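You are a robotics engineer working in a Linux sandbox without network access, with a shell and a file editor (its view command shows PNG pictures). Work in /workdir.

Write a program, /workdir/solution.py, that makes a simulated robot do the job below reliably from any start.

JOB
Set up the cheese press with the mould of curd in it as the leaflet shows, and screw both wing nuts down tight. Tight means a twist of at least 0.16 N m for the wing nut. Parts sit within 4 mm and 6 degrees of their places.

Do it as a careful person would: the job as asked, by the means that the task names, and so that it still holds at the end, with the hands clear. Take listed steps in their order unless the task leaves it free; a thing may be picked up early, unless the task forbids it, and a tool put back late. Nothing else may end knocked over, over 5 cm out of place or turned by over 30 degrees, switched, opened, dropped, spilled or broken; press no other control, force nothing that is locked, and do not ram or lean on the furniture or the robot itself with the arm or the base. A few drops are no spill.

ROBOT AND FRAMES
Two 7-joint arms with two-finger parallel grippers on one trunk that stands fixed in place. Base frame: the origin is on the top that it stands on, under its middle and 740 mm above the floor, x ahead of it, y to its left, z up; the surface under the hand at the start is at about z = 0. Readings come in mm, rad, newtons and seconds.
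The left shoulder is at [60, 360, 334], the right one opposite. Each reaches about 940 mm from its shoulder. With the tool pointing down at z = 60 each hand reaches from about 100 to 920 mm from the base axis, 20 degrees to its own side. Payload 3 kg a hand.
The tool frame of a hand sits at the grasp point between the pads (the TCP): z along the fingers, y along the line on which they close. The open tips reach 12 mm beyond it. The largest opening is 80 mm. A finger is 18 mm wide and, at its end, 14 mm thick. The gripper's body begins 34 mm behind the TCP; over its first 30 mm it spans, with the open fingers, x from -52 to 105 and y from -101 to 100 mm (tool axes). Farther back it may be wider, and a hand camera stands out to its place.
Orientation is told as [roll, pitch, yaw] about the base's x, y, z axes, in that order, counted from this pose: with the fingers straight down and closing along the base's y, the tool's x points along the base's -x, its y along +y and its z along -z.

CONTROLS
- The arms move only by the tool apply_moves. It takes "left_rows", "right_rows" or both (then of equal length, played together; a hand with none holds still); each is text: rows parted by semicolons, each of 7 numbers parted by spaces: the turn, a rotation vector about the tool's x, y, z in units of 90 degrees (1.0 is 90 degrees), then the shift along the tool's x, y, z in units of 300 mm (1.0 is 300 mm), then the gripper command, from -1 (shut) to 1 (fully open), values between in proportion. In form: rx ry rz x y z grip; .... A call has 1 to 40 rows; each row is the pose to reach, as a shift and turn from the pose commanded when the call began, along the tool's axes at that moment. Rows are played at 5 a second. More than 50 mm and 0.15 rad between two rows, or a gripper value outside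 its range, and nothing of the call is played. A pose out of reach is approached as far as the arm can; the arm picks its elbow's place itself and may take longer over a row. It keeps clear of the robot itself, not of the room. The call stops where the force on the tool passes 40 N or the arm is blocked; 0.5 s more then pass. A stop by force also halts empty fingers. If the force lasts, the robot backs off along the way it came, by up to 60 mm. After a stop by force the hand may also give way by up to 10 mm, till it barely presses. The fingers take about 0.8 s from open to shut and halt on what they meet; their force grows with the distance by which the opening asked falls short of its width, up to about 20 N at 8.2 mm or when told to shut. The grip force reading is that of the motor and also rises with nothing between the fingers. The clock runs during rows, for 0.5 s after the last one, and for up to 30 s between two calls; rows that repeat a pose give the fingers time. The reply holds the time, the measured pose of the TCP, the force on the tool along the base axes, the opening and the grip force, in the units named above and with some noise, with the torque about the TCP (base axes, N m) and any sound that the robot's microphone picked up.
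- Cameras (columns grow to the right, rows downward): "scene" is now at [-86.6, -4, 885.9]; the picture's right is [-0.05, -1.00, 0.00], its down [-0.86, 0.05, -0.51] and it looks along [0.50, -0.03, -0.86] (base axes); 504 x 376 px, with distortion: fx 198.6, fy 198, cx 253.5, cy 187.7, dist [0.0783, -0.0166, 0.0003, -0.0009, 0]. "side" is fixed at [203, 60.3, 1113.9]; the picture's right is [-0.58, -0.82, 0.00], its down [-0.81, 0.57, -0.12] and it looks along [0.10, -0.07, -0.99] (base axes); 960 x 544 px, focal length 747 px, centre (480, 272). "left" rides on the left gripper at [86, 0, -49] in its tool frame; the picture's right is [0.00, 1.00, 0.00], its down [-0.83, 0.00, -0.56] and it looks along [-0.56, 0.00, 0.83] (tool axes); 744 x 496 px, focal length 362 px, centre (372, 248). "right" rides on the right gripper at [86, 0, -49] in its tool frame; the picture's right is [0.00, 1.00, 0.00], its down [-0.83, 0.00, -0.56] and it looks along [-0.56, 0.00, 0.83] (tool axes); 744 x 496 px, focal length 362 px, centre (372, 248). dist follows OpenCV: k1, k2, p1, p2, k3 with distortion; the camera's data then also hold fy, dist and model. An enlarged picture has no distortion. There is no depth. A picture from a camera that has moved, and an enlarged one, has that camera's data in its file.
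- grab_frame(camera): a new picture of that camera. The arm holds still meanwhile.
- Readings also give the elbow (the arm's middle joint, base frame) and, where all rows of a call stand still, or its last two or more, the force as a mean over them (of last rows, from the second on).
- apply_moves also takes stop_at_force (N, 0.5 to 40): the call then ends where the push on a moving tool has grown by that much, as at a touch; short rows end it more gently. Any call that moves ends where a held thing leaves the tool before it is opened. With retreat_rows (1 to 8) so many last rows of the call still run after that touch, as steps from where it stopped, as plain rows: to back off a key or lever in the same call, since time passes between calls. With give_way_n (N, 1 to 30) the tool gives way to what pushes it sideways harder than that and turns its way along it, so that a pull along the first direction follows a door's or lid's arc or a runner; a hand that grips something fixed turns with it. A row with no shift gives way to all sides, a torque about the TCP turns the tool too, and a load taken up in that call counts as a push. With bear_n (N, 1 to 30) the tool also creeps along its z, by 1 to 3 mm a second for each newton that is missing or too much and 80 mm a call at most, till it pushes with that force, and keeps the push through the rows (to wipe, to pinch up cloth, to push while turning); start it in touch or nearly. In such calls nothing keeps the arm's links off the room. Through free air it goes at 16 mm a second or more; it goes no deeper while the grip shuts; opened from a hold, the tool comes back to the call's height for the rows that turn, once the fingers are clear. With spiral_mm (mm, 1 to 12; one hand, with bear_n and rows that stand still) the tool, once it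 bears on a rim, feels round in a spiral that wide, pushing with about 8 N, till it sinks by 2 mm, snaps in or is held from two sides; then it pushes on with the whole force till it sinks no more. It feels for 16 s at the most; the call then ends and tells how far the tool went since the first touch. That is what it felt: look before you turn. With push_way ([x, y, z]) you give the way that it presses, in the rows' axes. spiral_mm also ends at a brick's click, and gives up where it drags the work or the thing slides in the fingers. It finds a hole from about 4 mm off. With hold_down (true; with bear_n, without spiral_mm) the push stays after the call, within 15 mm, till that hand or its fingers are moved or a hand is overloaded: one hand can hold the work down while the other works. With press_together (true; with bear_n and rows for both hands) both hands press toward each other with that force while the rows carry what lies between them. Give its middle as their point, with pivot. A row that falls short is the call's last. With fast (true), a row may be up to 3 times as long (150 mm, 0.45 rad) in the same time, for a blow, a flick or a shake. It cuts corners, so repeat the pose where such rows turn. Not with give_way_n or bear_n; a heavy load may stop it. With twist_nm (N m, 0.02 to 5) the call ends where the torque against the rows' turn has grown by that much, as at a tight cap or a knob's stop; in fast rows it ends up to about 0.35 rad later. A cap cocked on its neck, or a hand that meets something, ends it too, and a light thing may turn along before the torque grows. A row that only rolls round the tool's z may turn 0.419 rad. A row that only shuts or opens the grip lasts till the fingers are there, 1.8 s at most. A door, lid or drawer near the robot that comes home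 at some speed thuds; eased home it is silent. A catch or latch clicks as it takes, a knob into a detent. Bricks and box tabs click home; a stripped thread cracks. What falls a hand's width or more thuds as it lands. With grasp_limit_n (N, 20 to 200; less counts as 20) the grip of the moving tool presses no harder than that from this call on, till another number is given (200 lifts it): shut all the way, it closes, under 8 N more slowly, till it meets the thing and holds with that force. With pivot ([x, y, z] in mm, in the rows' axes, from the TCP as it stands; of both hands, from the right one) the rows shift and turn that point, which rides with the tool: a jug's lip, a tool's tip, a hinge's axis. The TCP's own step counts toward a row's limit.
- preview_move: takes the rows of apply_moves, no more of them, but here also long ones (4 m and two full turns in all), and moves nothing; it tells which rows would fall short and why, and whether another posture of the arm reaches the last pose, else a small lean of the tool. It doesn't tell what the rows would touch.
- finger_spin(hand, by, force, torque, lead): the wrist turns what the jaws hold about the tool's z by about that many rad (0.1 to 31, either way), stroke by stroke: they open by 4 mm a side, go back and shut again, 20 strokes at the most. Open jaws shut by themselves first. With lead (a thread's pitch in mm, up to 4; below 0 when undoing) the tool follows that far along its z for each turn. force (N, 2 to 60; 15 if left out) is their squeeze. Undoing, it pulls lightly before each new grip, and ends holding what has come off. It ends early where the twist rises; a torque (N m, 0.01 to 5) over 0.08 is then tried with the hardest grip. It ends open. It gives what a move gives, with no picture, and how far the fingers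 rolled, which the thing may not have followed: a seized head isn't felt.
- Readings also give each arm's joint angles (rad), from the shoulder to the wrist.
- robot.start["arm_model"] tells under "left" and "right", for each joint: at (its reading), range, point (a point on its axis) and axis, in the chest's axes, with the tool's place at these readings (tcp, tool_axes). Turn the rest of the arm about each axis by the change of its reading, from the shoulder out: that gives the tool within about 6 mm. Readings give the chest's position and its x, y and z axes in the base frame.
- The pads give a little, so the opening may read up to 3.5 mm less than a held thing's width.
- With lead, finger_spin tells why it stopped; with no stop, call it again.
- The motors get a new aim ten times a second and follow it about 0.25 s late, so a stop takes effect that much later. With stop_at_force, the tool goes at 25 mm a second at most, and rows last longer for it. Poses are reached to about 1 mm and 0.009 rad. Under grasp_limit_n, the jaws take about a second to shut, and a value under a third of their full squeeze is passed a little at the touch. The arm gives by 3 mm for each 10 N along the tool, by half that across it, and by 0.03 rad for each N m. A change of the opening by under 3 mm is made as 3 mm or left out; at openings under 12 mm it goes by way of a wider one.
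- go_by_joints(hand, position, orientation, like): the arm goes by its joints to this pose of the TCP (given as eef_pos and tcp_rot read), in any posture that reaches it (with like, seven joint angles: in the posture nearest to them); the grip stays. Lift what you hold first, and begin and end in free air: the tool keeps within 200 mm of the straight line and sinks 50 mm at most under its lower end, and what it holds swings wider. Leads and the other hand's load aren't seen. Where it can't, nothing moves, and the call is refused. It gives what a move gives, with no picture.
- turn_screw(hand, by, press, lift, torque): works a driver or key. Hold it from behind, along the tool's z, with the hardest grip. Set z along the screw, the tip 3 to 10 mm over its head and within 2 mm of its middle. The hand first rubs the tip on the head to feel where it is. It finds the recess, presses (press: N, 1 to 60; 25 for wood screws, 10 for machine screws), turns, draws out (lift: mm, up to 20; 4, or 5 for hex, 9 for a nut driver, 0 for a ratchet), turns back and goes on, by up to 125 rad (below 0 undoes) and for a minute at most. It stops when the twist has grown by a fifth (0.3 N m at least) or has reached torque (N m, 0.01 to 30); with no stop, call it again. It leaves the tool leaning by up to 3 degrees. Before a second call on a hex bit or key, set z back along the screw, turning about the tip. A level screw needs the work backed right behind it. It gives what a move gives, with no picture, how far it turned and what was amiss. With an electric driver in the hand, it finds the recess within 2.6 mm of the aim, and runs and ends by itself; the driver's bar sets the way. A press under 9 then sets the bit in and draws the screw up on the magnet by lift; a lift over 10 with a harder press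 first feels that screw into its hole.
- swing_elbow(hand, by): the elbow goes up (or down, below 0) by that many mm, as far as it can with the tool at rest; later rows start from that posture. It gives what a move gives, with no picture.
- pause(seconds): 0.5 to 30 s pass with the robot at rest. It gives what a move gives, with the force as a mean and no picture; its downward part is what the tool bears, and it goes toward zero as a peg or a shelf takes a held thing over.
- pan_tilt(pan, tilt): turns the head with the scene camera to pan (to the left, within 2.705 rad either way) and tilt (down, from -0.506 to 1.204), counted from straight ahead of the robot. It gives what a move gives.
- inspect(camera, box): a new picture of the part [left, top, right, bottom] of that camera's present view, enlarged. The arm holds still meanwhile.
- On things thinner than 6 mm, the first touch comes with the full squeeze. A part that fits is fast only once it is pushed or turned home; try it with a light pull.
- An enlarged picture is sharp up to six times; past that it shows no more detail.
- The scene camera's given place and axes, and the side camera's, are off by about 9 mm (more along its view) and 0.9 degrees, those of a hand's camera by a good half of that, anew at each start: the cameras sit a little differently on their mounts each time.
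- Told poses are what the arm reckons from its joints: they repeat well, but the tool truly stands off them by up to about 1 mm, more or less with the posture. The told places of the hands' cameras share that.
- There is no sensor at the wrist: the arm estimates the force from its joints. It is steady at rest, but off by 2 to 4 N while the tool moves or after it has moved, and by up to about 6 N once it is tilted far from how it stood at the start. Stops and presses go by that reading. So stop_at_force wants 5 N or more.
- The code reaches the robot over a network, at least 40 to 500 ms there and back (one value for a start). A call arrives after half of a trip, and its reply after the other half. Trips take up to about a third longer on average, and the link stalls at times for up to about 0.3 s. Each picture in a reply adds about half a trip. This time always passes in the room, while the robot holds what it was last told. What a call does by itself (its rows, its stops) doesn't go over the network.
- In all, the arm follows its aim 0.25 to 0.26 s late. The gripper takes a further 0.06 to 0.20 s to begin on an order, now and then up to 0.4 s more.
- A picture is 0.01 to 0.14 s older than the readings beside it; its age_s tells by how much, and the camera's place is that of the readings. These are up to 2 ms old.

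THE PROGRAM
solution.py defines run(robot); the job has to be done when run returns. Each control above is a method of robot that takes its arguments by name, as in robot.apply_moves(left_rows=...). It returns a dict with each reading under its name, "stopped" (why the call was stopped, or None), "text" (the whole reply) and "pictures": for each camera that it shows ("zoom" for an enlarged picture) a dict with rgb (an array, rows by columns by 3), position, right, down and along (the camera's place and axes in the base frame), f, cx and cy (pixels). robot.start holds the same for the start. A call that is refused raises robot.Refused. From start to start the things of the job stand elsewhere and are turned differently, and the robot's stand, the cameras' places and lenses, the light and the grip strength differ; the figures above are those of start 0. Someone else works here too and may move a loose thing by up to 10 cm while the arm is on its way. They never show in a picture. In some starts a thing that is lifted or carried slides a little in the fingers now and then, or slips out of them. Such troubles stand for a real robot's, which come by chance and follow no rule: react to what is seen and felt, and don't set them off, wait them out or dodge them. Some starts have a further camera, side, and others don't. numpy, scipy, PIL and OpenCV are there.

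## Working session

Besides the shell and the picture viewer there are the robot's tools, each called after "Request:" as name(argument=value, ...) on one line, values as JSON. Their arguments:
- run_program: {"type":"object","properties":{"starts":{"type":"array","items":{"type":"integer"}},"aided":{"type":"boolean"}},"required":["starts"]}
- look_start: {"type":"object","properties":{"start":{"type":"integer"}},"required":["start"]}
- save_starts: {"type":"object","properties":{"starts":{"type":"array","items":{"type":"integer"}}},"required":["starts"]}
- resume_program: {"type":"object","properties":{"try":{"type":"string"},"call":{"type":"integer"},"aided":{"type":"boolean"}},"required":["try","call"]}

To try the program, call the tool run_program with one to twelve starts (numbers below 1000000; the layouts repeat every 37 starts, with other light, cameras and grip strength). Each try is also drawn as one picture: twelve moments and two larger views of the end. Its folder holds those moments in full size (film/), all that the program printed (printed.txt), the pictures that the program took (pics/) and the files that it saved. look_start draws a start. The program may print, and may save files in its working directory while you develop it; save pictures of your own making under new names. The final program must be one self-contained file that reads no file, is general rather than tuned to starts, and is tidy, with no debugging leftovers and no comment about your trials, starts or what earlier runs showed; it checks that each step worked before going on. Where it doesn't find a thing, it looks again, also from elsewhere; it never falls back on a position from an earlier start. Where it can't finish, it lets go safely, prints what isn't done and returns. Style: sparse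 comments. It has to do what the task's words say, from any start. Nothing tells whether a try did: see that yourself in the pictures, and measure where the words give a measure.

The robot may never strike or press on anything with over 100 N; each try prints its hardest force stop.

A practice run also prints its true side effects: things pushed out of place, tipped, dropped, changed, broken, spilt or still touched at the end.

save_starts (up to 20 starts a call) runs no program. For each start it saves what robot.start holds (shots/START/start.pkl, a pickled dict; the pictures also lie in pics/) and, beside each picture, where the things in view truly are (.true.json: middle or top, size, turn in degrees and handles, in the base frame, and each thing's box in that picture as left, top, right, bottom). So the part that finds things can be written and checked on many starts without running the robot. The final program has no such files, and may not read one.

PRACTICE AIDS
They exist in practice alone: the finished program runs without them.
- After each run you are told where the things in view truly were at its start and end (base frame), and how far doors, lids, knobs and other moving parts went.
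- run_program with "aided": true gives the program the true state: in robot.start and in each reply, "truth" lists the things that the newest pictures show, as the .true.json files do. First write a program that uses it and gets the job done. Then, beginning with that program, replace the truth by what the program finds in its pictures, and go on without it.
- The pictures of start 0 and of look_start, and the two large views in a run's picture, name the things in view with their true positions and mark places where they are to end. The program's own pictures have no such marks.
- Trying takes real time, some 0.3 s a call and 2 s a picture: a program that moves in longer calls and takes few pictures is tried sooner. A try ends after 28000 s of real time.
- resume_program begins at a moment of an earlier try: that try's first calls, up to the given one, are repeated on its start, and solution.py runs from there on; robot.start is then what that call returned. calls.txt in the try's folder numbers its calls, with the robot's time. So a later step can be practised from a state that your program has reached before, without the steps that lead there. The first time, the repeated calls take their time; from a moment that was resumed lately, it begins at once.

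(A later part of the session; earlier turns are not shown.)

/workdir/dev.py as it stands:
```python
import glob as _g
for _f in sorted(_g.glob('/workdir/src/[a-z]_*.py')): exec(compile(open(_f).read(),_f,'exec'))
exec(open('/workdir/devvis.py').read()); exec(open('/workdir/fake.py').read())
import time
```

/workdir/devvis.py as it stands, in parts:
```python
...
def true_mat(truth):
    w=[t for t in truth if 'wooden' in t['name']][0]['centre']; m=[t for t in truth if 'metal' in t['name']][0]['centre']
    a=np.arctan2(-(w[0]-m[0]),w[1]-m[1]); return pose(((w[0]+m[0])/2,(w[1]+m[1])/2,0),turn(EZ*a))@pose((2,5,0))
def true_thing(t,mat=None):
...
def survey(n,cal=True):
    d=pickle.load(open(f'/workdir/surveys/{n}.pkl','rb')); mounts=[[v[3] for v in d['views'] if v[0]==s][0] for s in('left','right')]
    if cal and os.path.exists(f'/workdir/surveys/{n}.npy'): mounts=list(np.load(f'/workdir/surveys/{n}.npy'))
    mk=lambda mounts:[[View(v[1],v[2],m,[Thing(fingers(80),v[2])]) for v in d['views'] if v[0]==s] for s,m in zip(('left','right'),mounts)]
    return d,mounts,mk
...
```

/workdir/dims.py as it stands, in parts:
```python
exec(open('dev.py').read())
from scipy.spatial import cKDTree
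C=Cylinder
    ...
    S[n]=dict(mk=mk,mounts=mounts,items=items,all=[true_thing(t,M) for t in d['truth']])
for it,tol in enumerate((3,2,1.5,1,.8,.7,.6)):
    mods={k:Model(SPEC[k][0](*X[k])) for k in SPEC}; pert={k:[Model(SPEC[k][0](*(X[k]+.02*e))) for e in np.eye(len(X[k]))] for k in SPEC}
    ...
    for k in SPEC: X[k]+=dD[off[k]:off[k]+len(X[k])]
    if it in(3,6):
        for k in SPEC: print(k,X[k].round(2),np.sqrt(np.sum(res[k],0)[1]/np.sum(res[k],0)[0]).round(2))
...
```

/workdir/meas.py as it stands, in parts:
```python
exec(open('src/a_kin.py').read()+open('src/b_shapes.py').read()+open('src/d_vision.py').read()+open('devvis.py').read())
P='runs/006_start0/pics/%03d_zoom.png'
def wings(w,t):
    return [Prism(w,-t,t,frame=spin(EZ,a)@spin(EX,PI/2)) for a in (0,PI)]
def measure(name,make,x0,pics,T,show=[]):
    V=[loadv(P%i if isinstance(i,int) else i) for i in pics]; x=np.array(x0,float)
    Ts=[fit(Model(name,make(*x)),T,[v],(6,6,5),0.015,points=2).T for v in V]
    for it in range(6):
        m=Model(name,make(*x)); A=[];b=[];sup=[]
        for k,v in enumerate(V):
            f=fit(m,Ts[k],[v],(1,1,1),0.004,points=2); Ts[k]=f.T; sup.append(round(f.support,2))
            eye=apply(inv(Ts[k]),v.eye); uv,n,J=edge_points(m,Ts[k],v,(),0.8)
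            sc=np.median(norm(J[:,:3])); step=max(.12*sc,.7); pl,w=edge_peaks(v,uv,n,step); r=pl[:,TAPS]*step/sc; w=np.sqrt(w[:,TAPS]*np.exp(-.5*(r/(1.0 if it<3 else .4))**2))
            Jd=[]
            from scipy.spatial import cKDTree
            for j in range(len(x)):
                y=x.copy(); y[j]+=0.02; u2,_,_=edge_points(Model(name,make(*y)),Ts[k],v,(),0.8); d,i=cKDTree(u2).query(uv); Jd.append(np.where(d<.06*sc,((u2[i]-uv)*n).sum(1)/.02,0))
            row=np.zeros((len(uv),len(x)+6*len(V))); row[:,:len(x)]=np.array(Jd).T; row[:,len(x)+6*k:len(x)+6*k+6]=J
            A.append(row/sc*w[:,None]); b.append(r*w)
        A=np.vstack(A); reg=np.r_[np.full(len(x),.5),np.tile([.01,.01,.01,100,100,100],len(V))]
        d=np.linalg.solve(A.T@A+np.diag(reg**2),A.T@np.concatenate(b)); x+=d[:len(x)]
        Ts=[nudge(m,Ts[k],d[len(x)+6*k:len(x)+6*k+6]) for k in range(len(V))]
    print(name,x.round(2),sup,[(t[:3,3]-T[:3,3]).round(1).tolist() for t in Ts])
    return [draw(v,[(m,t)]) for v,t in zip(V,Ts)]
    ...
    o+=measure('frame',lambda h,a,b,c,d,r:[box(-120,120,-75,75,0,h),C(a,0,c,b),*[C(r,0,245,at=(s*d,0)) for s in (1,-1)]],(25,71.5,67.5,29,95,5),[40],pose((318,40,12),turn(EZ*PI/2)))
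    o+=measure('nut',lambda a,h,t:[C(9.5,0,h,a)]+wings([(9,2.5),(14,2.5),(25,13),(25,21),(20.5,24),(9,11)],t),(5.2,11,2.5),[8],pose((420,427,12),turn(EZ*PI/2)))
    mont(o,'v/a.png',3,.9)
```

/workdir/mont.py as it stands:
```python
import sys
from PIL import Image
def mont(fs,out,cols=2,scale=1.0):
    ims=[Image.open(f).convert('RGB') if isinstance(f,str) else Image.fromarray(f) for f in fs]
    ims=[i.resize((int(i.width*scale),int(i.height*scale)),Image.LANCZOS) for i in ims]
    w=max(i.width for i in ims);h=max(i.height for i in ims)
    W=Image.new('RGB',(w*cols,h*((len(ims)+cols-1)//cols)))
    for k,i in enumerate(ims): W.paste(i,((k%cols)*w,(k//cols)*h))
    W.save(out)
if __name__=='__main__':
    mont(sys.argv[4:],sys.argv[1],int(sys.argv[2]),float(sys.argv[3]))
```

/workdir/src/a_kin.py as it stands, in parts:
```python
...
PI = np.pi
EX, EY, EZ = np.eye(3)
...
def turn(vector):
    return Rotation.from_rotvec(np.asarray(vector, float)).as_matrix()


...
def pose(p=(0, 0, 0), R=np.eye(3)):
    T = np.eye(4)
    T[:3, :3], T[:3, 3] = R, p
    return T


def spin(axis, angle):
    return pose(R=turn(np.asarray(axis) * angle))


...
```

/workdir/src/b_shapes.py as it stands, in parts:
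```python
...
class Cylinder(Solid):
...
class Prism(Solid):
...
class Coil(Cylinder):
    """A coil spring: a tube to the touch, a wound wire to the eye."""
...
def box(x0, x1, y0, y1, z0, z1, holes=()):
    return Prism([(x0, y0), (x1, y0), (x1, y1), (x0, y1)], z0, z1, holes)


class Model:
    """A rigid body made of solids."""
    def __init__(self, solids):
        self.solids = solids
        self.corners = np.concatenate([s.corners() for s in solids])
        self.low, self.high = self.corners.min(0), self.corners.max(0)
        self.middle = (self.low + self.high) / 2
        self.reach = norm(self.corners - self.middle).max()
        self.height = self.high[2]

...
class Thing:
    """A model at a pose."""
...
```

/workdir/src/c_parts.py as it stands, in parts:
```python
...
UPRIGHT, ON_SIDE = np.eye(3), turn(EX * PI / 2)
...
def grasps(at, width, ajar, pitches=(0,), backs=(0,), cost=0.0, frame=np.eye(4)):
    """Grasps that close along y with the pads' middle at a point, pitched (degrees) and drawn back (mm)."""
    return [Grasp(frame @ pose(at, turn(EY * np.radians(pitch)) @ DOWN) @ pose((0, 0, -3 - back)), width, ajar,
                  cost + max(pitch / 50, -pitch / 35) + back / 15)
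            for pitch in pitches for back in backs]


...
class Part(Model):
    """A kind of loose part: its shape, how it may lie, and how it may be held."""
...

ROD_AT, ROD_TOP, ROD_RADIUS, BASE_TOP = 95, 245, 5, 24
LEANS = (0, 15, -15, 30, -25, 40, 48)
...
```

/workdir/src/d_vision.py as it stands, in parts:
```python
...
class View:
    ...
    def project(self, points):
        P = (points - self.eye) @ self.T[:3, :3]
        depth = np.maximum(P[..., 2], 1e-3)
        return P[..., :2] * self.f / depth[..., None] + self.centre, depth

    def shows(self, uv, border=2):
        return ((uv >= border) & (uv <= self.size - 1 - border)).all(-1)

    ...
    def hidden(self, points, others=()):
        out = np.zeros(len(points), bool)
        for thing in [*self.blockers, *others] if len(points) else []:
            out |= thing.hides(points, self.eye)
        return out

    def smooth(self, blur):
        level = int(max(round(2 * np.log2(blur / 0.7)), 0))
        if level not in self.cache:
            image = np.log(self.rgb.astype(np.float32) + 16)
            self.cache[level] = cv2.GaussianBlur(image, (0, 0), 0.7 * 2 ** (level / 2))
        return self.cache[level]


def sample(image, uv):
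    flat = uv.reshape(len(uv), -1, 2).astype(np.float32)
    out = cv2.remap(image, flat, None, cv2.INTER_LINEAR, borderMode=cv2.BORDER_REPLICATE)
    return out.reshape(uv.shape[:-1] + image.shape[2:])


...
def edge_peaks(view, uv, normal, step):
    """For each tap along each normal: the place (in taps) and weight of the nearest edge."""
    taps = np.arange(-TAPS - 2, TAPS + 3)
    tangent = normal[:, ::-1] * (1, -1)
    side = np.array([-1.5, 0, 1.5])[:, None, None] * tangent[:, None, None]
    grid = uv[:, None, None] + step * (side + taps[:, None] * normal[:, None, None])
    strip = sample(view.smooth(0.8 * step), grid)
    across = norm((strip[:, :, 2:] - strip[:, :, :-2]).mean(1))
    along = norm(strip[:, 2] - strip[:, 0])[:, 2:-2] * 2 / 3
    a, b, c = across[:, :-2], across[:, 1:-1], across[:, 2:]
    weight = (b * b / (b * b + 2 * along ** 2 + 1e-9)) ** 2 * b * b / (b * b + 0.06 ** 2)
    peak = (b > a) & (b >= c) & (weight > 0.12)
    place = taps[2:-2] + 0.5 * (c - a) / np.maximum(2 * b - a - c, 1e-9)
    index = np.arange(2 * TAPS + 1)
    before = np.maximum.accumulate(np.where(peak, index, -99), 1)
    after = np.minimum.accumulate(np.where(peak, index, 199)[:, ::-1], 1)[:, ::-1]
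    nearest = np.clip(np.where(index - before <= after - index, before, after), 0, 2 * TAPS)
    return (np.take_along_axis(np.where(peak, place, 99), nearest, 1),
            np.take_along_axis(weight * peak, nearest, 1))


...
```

View /workdir/v/a.png

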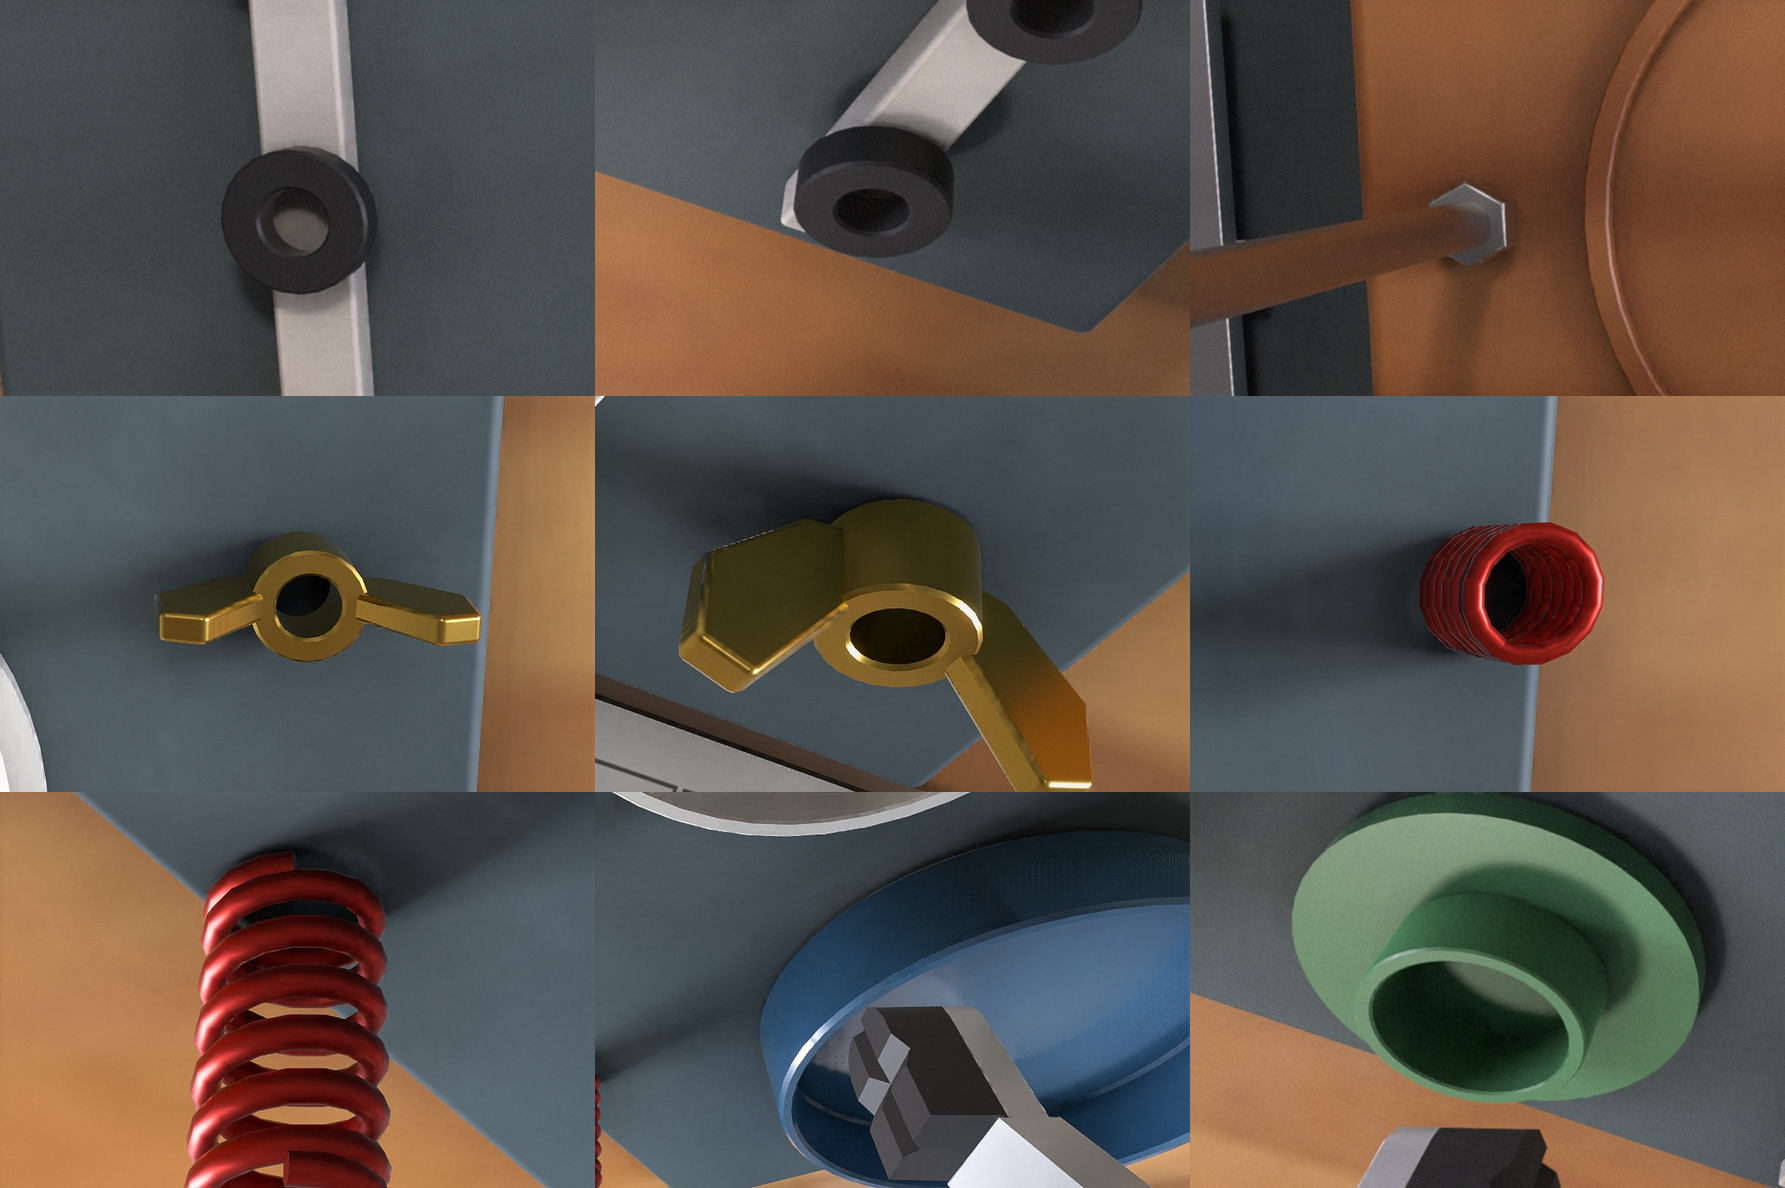

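```bash
cd /workdir; python3 -c "
from mont import mont
from PIL import Image
import numpy as np
P='runs/006_start0/pics/%03d_zoom.png'
mont([np.array(Image.open(P%i).convert('RGB')) for i in (7,21,13,40,10,29)],'v/a.png',3,.8)
"; ls v pics | head -60
```

```text
pics:

v:
a.png
b.png
leaf.png
scenes0.png
scenes1.png
scenes2.png
```

View /workdir/v/a.png

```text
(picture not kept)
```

```bash
cd /workdir; python3 - <<'EOF'
s=open('dims.py').read()
a=s.index('SPEC='); b=s.index('X={')
s=s[:a]+'''Z=0.6
SPEC={ 'mat':(lambda a,b,h:[box(-a,a,-b,b,Z,h)],(154,419,11)),
 'cheese press frame':(lambda h,a,b,c,top,r,d:[box(-120,120,-75,75,Z,h),C(a,h,c,b)]+[C(r,h,top,at=(s*d,0)) for s in(1,-1)],(28.6,71.5,67.1,35.2,244.5,4.7,95)),
 'whey dish':(lambda a,b,h,c:[C(a,Z,h,b),C(b+.1,Z,c)],(65.8,62.5,23.4,4)),
 'drain plate':(lambda r,a,b,c,h:[C(r,Z,a),C(b,a,h,c)],(60.5,7.6,54.5,50.8,21.4)),
 'mould of curd':(lambda r,a,b,h:[C(r,Z,h,a),C(a+.1,Z,b)],(50,46.6,63,84.5)),
 'round follower':(lambda r,a,b,c,h:[C(r,Z,a),C(b,a,h,c)],(46,9.5,24.4,20.5,27.3)),
 'pusher block':(lambda r,h:[C(r,Z,h)],(20,54.3)),
 'wooden press bar':(lambda a,b,h,r,d:[box(-a,a,-b,b,Z,h,[(s*d,0,r) for s in(1,-1)])],(113,20,17.5,5.5,95)),
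 'metal top bar':(lambda a,b,h,r,d:[box(-a,a,-b,b,Z,h,[(s*d,0,r) for s in(1,-1)])],(113,14,7.5,5.5,95)),
 'thick washer':(lambda r,b,h:[C(r,Z,h,b)],(11.8,5.5,6.4)),
}
'''+s[b:]
s=s.replace("(3,2,1.5,1,.8,.7,.6)","(1.5,1.2,1,.8,.7,.6,.6)").replace("it in(3,6)","it==6")
open('dims.py','w').write(s)
s=open('meas.py').read()
s=s.replace("exec(open('src/a_kin.py').read()+open('src/b_shapes.py').read()+open('src/d_vision.py').read()+open('devvis.py').read())","exec(open('dev.py').read())").replace("Model(name,","Model(").replace("[(m,t)]","[Thing(m,t)]")
a=s.index("    o=[]")
s=s[:a]+'''    o=[]; Z=.6
    o+=measure('dish',lambda a,b,c:[C(65.8,Z,23.4,a),C(a+.1,Z,b)][:2],(62.5,4,0),[7],pose((305,325,12)))
    o+=measure('washer',lambda a,h:[C(11.9,Z,h,a)],(5.5,6.4),[28],pose((366,-320,20)))
    o+=measure('washer',lambda a,h:[C(11.9,Z,h,a)],(5.5,6.4),[35],pose((260,-320,20)))
    o+=measure('wood',lambda r,w:[box(-113,113,-20,20,.4,17.6,[(s*w,0,r) for s in(1,-1)])],(6,95),[10],pose((380,208,22)))
    o+=measure('metal',lambda r,w:[box(-113,113,-14,14,.4,7.6,[(s*w,0,r) for s in(1,-1)])],(6,95),[29],pose((380,-128,22)))
    o+=measure('nut',lambda a,h,t,z0,x1,z2,z3,x4,z5:[C(9.5,Z,h,a)]+wings([(9,z0),(x1,z0),(24.8,z2),(24.8,z3),(x4,23.8),(9,z5)],t),(5.2,11,2.3,2.5,14,13,21,20.5,11),[8,14],pose((420,427,12),turn(EZ*PI/2)))
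    o+=measure('follower',lambda a,b,c:[C(46,Z,a),C(b,a,27.4,c)],(9.5,24.4,20.6),[27,34],pose((285,-220,12)))
    mont(o,'v/a.png',3,.8)
'''
open('meas.py','w').write(s)
EOF
python3 dims.py; python3 meas.py
```

```text
mat [154.35 419.68  10.32] 0.33
cheese press frame [ 28.43  71.48  67.05  35.01 244.18   4.63  94.86] 0.4
whey dish [65.9  61.83 22.62  6.45] 0.34
drain plate [60.61  7.82 54.58 50.81 21.24] 0.36
mould of curd [50.36 46.56 63.19 84.56] 0.31
round follower [45.94  9.51 24.39 20.43 26.98] 0.33
pusher block [20.08 53.82] 0.28
wooden press bar [113.09  20.35  17.64   4.97  95.  ] 0.3
metal top bar [113.    14.48   7.3    4.73  94.88] 0.33
thick washer [11.59  5.28  6.15] 0.36
37 [ 0.6  1.1 -0. ]
38 [2.1 1.1 0. ]
39 [0.9 0.5 0. ]
41 [ 1.3 -1.2  0. ]
43 [ 1.1 -0.6  0. ]
47 [ 0.3 -1.3  0. ]
49 [ 0.5  0.5 -0. ]
50 [ 1.1  0.2 -0. ]
63 [ 0.6 -1.   0. ]
71 [ 0.7  0.6 -0. ]
dish [62.76  2.74  0.  ] [np.float64(0.64)] [[-0.0, 1.3, 9.0]]
washer [5.57 6.65] [np.float64(0.75)] [[4.3, -2.6, -7.7]]
washer [5.4  6.59] [np.float64(0.84)] [[-8.4, -0.6, -5.1]]
wood [ 5.68 95.16] [np.float64(0.94)] [[-0.8, 0.5, 9.1]]
metal [ 6.03 95.1 ] [np.float64(0.77)] [[4.5, -3.2, -5.5]]
numpy/_core/fromnumeric.py:3860: RuntimeWarning: Mean of empty slice.
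  return _methods._mean(a, axis=axis, dtype=dtype,
numpy/_core/_methods.py:144: RuntimeWarning: invalid value encountered in scalar divide
  ret = ret.dtype.type(ret / rcount)
Traceback (most recent call last):
  File "/workdir/meas.py", line 33, in <module>
    o+=measure('nut',lambda a,h,t,z0,x1,z2,z3,x4,z5:[C(9.5,Z,h,a)]+wings([(9,z0),(x1,z0),(24.8,z2),(24.8,z3),(x4,23.8),(9,z5)],t),(5.2,11,2.3,2.5,14,13,21,20.5,11),[8,14],pose((420,427,12),turn(EZ*PI/2)))
       ~~~~~~~^^^^^^^^^^^^^^^^^^^^^^^^^^^^^^^^^^^^^^^^^^^^^^^^^^^^^^^^^^^^^^^^^^^^^^^^^^^^^^^^^^^^^^^^^^^^^^^^^^^^^^^^^^^^^^^^^^^^^^^^^^^^^^^^^^^^^^^^^^^^^^^^^^^^^^^^^^^^^^^^^^^^^^^^^^^^^^^^^^^^^^^^^^^^^^
  File "/workdir/meas.py", line 13, in measure
    sc=np.median(norm(J[:,:3])); step=max(.12*sc,.7); pl,w=edge_peaks(v,uv,n,step); r=pl[:,TAPS]*step/sc; w=np.sqrt(w[:,TAPS]*np.exp(-.5*(r/(1.0 if it<3 else .4))**2))
                                                           ~~~~~~~~~~^^^^^^^^^^^^^
  File "/workdir/src/d_vision.py", line 61, in edge_peaks
    strip = sample(view.smooth(0.8 * step), grid)
                   ~~~~~~~~~~~^^^^^^^^^^^^
  File "/workdir/src/d_vision.py", line 39, in smooth
    level = int(max(round(2 * np.log2(blur / 0.7)), 0))
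                    ~~~~~^^^^^^^^^^^^^^^^^^^^^^^^^
ValueError: cannot convert float NaN to integer
```

View /workdir/v/a.png

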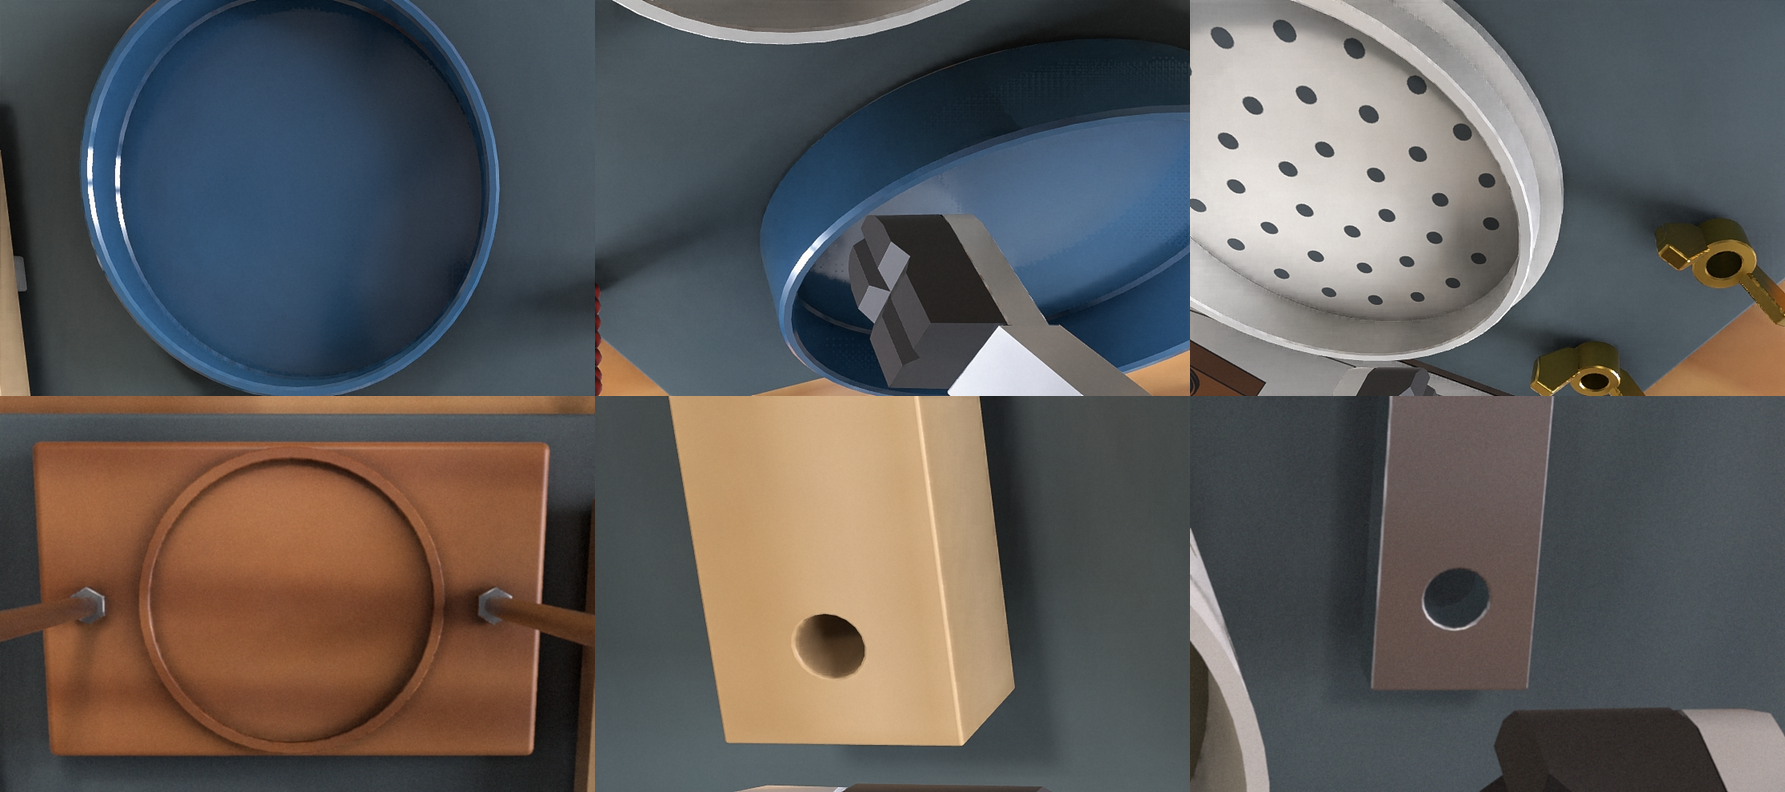

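```bash
cd /workdir; python3 - <<'EOF'
s=open('src/d_vision.py').read()
s=s.replace("""            image = np.log(self.rgb.astype(np.float32) + 16)
            self.cache[level] = cv2.GaussianBlur(image, (0, 0), 0.7 * 2 ** (level / 2))""","""            self.cache[level] = cv2.GaussianBlur(self.rgb.astype(np.float32), (0, 0), 0.7 * 2 ** (level / 2))""")
s=s.replace("""    weight = (b * b / (b * b + 2 * along ** 2 + 1e-9)) ** 2 * b * b / (b * b + 0.06 ** 2)
""","""    faint = 0.06 * (strip[:, 1, 2:-2].mean(-1) + 16)
    weight = (b * b / (b * b + 2 * along ** 2 + 1e-9)) ** 2 * b * b / (b * b + faint ** 2)
""")
open('src/d_vision.py','w').write(s)
s=open('meas.py').read()
s=s.replace("[8,14],pose((420,427,12),turn(EZ*PI/2)))","[8],pose((420,427,12),turn(EZ*PI/2)))\n    o+=measure('nut',lambda a,h,t,z0,x1,z2,z3,x4,z5:[C(9.5,Z,h,a)]+wings([(9,z0),(x1,z0),(24.8,z2),(24.8,z3),(x4,23.8),(9,z5)],t),(5.2,11,2.3,2.5,14,13,21,20.5,11),[14],pose((490,427,12),turn(EZ*PI/2)))")
open('meas.py','w').write(s)
EOF
python3 dims.py | head -10; python3 meas.py
```

```text
mat [154.42 419.61  10.4 ] 0.35
cheese press frame [ 28.54  71.49  67.05  35.2  244.1    4.69  94.87] 0.41
whey dish [65.81 61.96 22.82  5.63] 0.34
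drain plate [60.54  7.76 54.5  50.87 21.32] 0.35
mould of curd [50.2  46.66 63.18 84.6 ] 0.29
round follower [45.88  9.57 24.36 20.57 27.09] 0.31
pusher block [19.94 53.86] 0.28
wooden press bar [113.02  20.24  17.67   5.18  95.  ] 0.26
metal top bar [112.91  14.37   7.39   4.99  94.89] 0.3
thick washer [11.69  5.31  6.25] 0.35
dish [62.42  5.89  0.  ] [np.float64(0.73)] [[-0.7, 0.1, 5.8]]
washer [5.54 6.62] [np.float64(0.75)] [[4.2, -2.4, -7.1]]
washer [5.42 6.62] [np.float64(0.82)] [[-8.1, -0.4, -4.9]]
wood [ 5.71 95.17] [np.float64(0.94)] [[-0.8, 0.4, 9.0]]
metal [ 6.04 95.08] [np.float64(0.77)] [[4.5, -3.1, -5.7]]
nut [ 5.38 11.3   2.1   2.47 13.46 11.55 21.51 18.73 11.73] [np.float64(0.74)] [[-0.1, 0.6, 7.6]]
nut [ 5.26 11.55  2.16  2.96 13.53 12.07 21.69 18.4  12.39] [np.float64(0.7)] [[-3.9, -2.0, 8.7]]
follower [ 9.8  24.5  20.89] [np.float64(0.71), np.float64(0.61)] [[4.2, -2.6, -8.2], [-9.2, -0.6, -5.6]]
```

View /workdir/v/a.png

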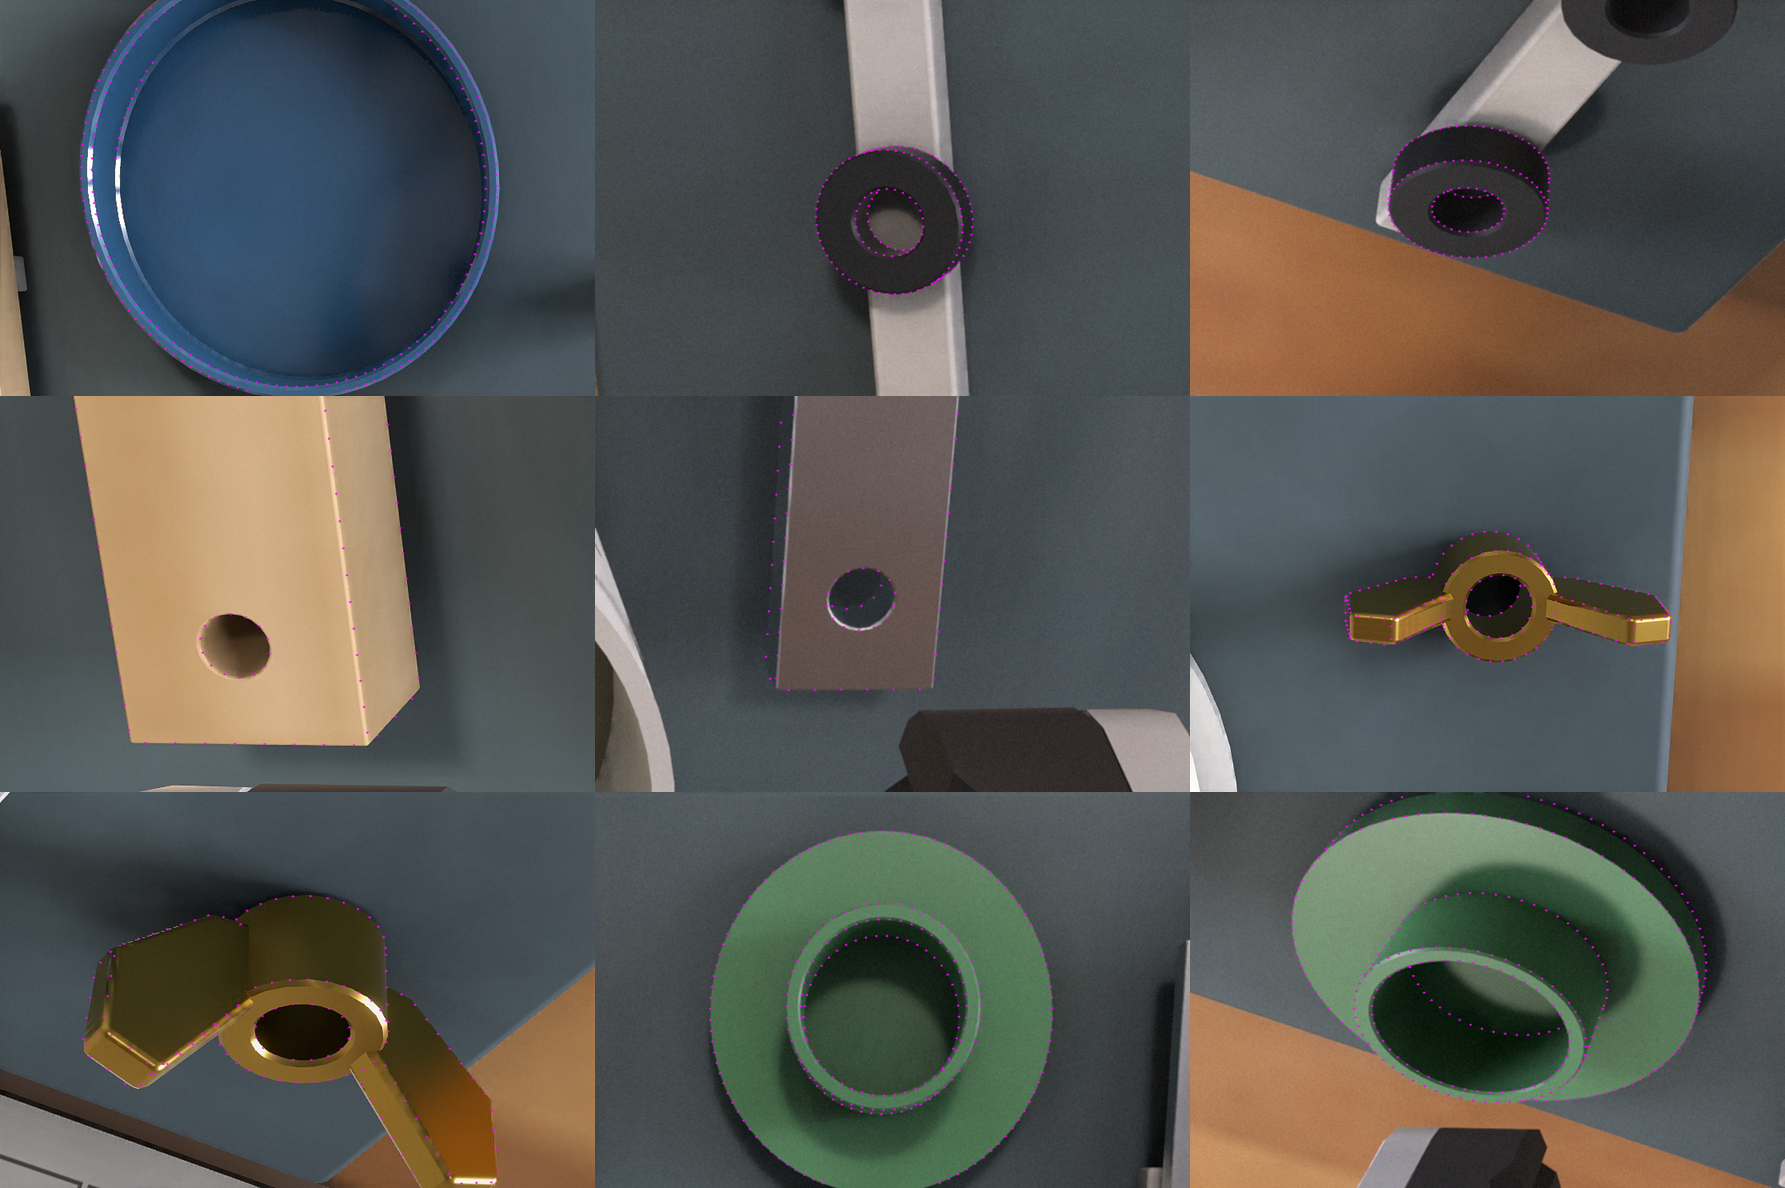

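```bash
cd /workdir; python3 - <<'EOF'
s=open('src/c_parts.py').read()
a=s.index('ROD_AT, ROD_TOP')
s=s[:a]+'''ROD_AT, ROD_TOP, ROD_RADIUS, BASE_TOP, MAT_TOP = 95, 245, 5, 30, 12
LEANS = (0, 15, -15, 30, -25, 40, 48)

MAT = Part("mat", [box(-154.5, 154.5, -419.6, 419.6, 1.4, 10.6)], turns=2)
FRAME = Part("frame", [box(-120, 120, -75, 75, 1, 28.7), Cylinder(71.5, 28.7, 35.3, 67)]
             + [Cylinder(4.9, 28.7, ROD_TOP - 0.8, at=(x, 0)) for x in (-ROD_AT, ROD_AT)], turns=2)
DISH = Part("whey dish", [Cylinder(65.9, 0.8, 23.2, 62.1), Cylinder(62.2, 0.8, 5.7)],
            [g for y in (-64, 64) for g in grasps((0, y, 18.5), 4, 20, LEANS, (0, 4))], stays_level=True)
DRAIN = Part("drain plate", [Cylinder(60.5, 0.5, 7.7), Cylinder(54.5, 7.7, 21.5, 50.9)],
             grasps((0, 0, 17.5), 73.6, 58), stays_level=True)
MOULD = Part("mould", [Cylinder(50.1, 0.4, 84.6, 46.7), Cylinder(46.8, 0.4, 63)],
             grasps((0, 0, 77), 65.6, 48), stays_level=True)
FOLLOWER = Part("follower", [Cylinder(46, 0.6, 9.7), Cylinder(24.4, 9.7, 27.4, 20.8)],
                grasps((0, 0, 20), 48.4, 68, LEANS, (0, 4)))
PUSHER = Part("pusher", [Cylinder(20, 0.9, 54.1)], grasps((0, 0, 42), 40, 60, LEANS), flips=True, rests=(UPRIGHT, ON_SIDE))
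WOODEN_BAR = Part("wooden bar", [box(-113, 113, -20, 20, 0.3, 17.7, [(x, 0, 5.7) for x in (-ROD_AT, ROD_AT)])], turns=2, flips=True)
METAL_BAR = Part("metal bar", [box(-113, 113, -14.1, 14.1, 0.4, 7.6, [(x, 0, 5.9) for x in (-ROD_AT, ROD_AT)])], turns=2, flips=True)
WASHER = Part("washer", [Cylinder(11.9, 0.5, 6.5, 5.5)], flips=True)
SPRING = Part("spring", [Coil(8, 1.5, 32, 6)], flips=True, rests=(UPRIGHT, ON_SIDE))
WING = [(9, 2.7), (13.5, 2.7), (24.8, 11.8), (24.8, 21.6), (18.6, 23.8), (9, 12)]
NUT = Part("wing nut", [Cylinder(9.5, 0.5, 11.5, 5.3)]
           + [Prism(WING, -2.15, 2.15, frame=spin(EZ, angle) @ spin(EX, PI / 2)) for angle in (0, PI)],
           turns=2, rests=(UPRIGHT, ON_SIDE))
'''
open('src/c_parts.py','w').write(s)
s=open('src/b_shapes.py').read()
s=s.replace("self.height = self.high[2]","self.height = self.low[2] + self.high[2]")
open('src/b_shapes.py','w').write(s)
s=open('devvis.py').read()
s=s.replace("@pose((2,5,0))","")
open('devvis.py','w').write(s)
EOF
cat > /tmp/c.py <<'EOF'
exec(open('dev.py').read())
G=2.
xs=np.arange(720,20,-G); ys=np.arange(700,-700,-G); out=[]
for n in (38,47,63,71):
    d,m,mk=survey(n); V=sum(mk(m),[]); P=np.stack(np.meshgrid(xs,ys,[25],indexing='ij'),-1)[:,:,0]; st=[]
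    for v in V:
        uv,_=v.project(P); ok=v.shows(uv)&~v.hidden(P.reshape(-1,3)).reshape(P.shape[:2]); c=sample(v.smooth(.7),uv); c[~ok]=np.nan; st.append(c)
    import warnings; warnings.simplefilter('ignore'); out.append(np.nan_to_num(np.nanmedian(st,0)).astype(np.uint8))
mont(out,'v/a.png',2,1.3)
EOF
python3 /tmp/c.py; python3 -c "
import json
t=json.load(open('/workdir/shots/0/pics/000_side.true.json')); print(type(t), t.keys() if isinstance(t,dict) else set(k for x in t for k in x))"
```

```text
<class 'dict'> dict_keys(['time_s', 'things'])
```

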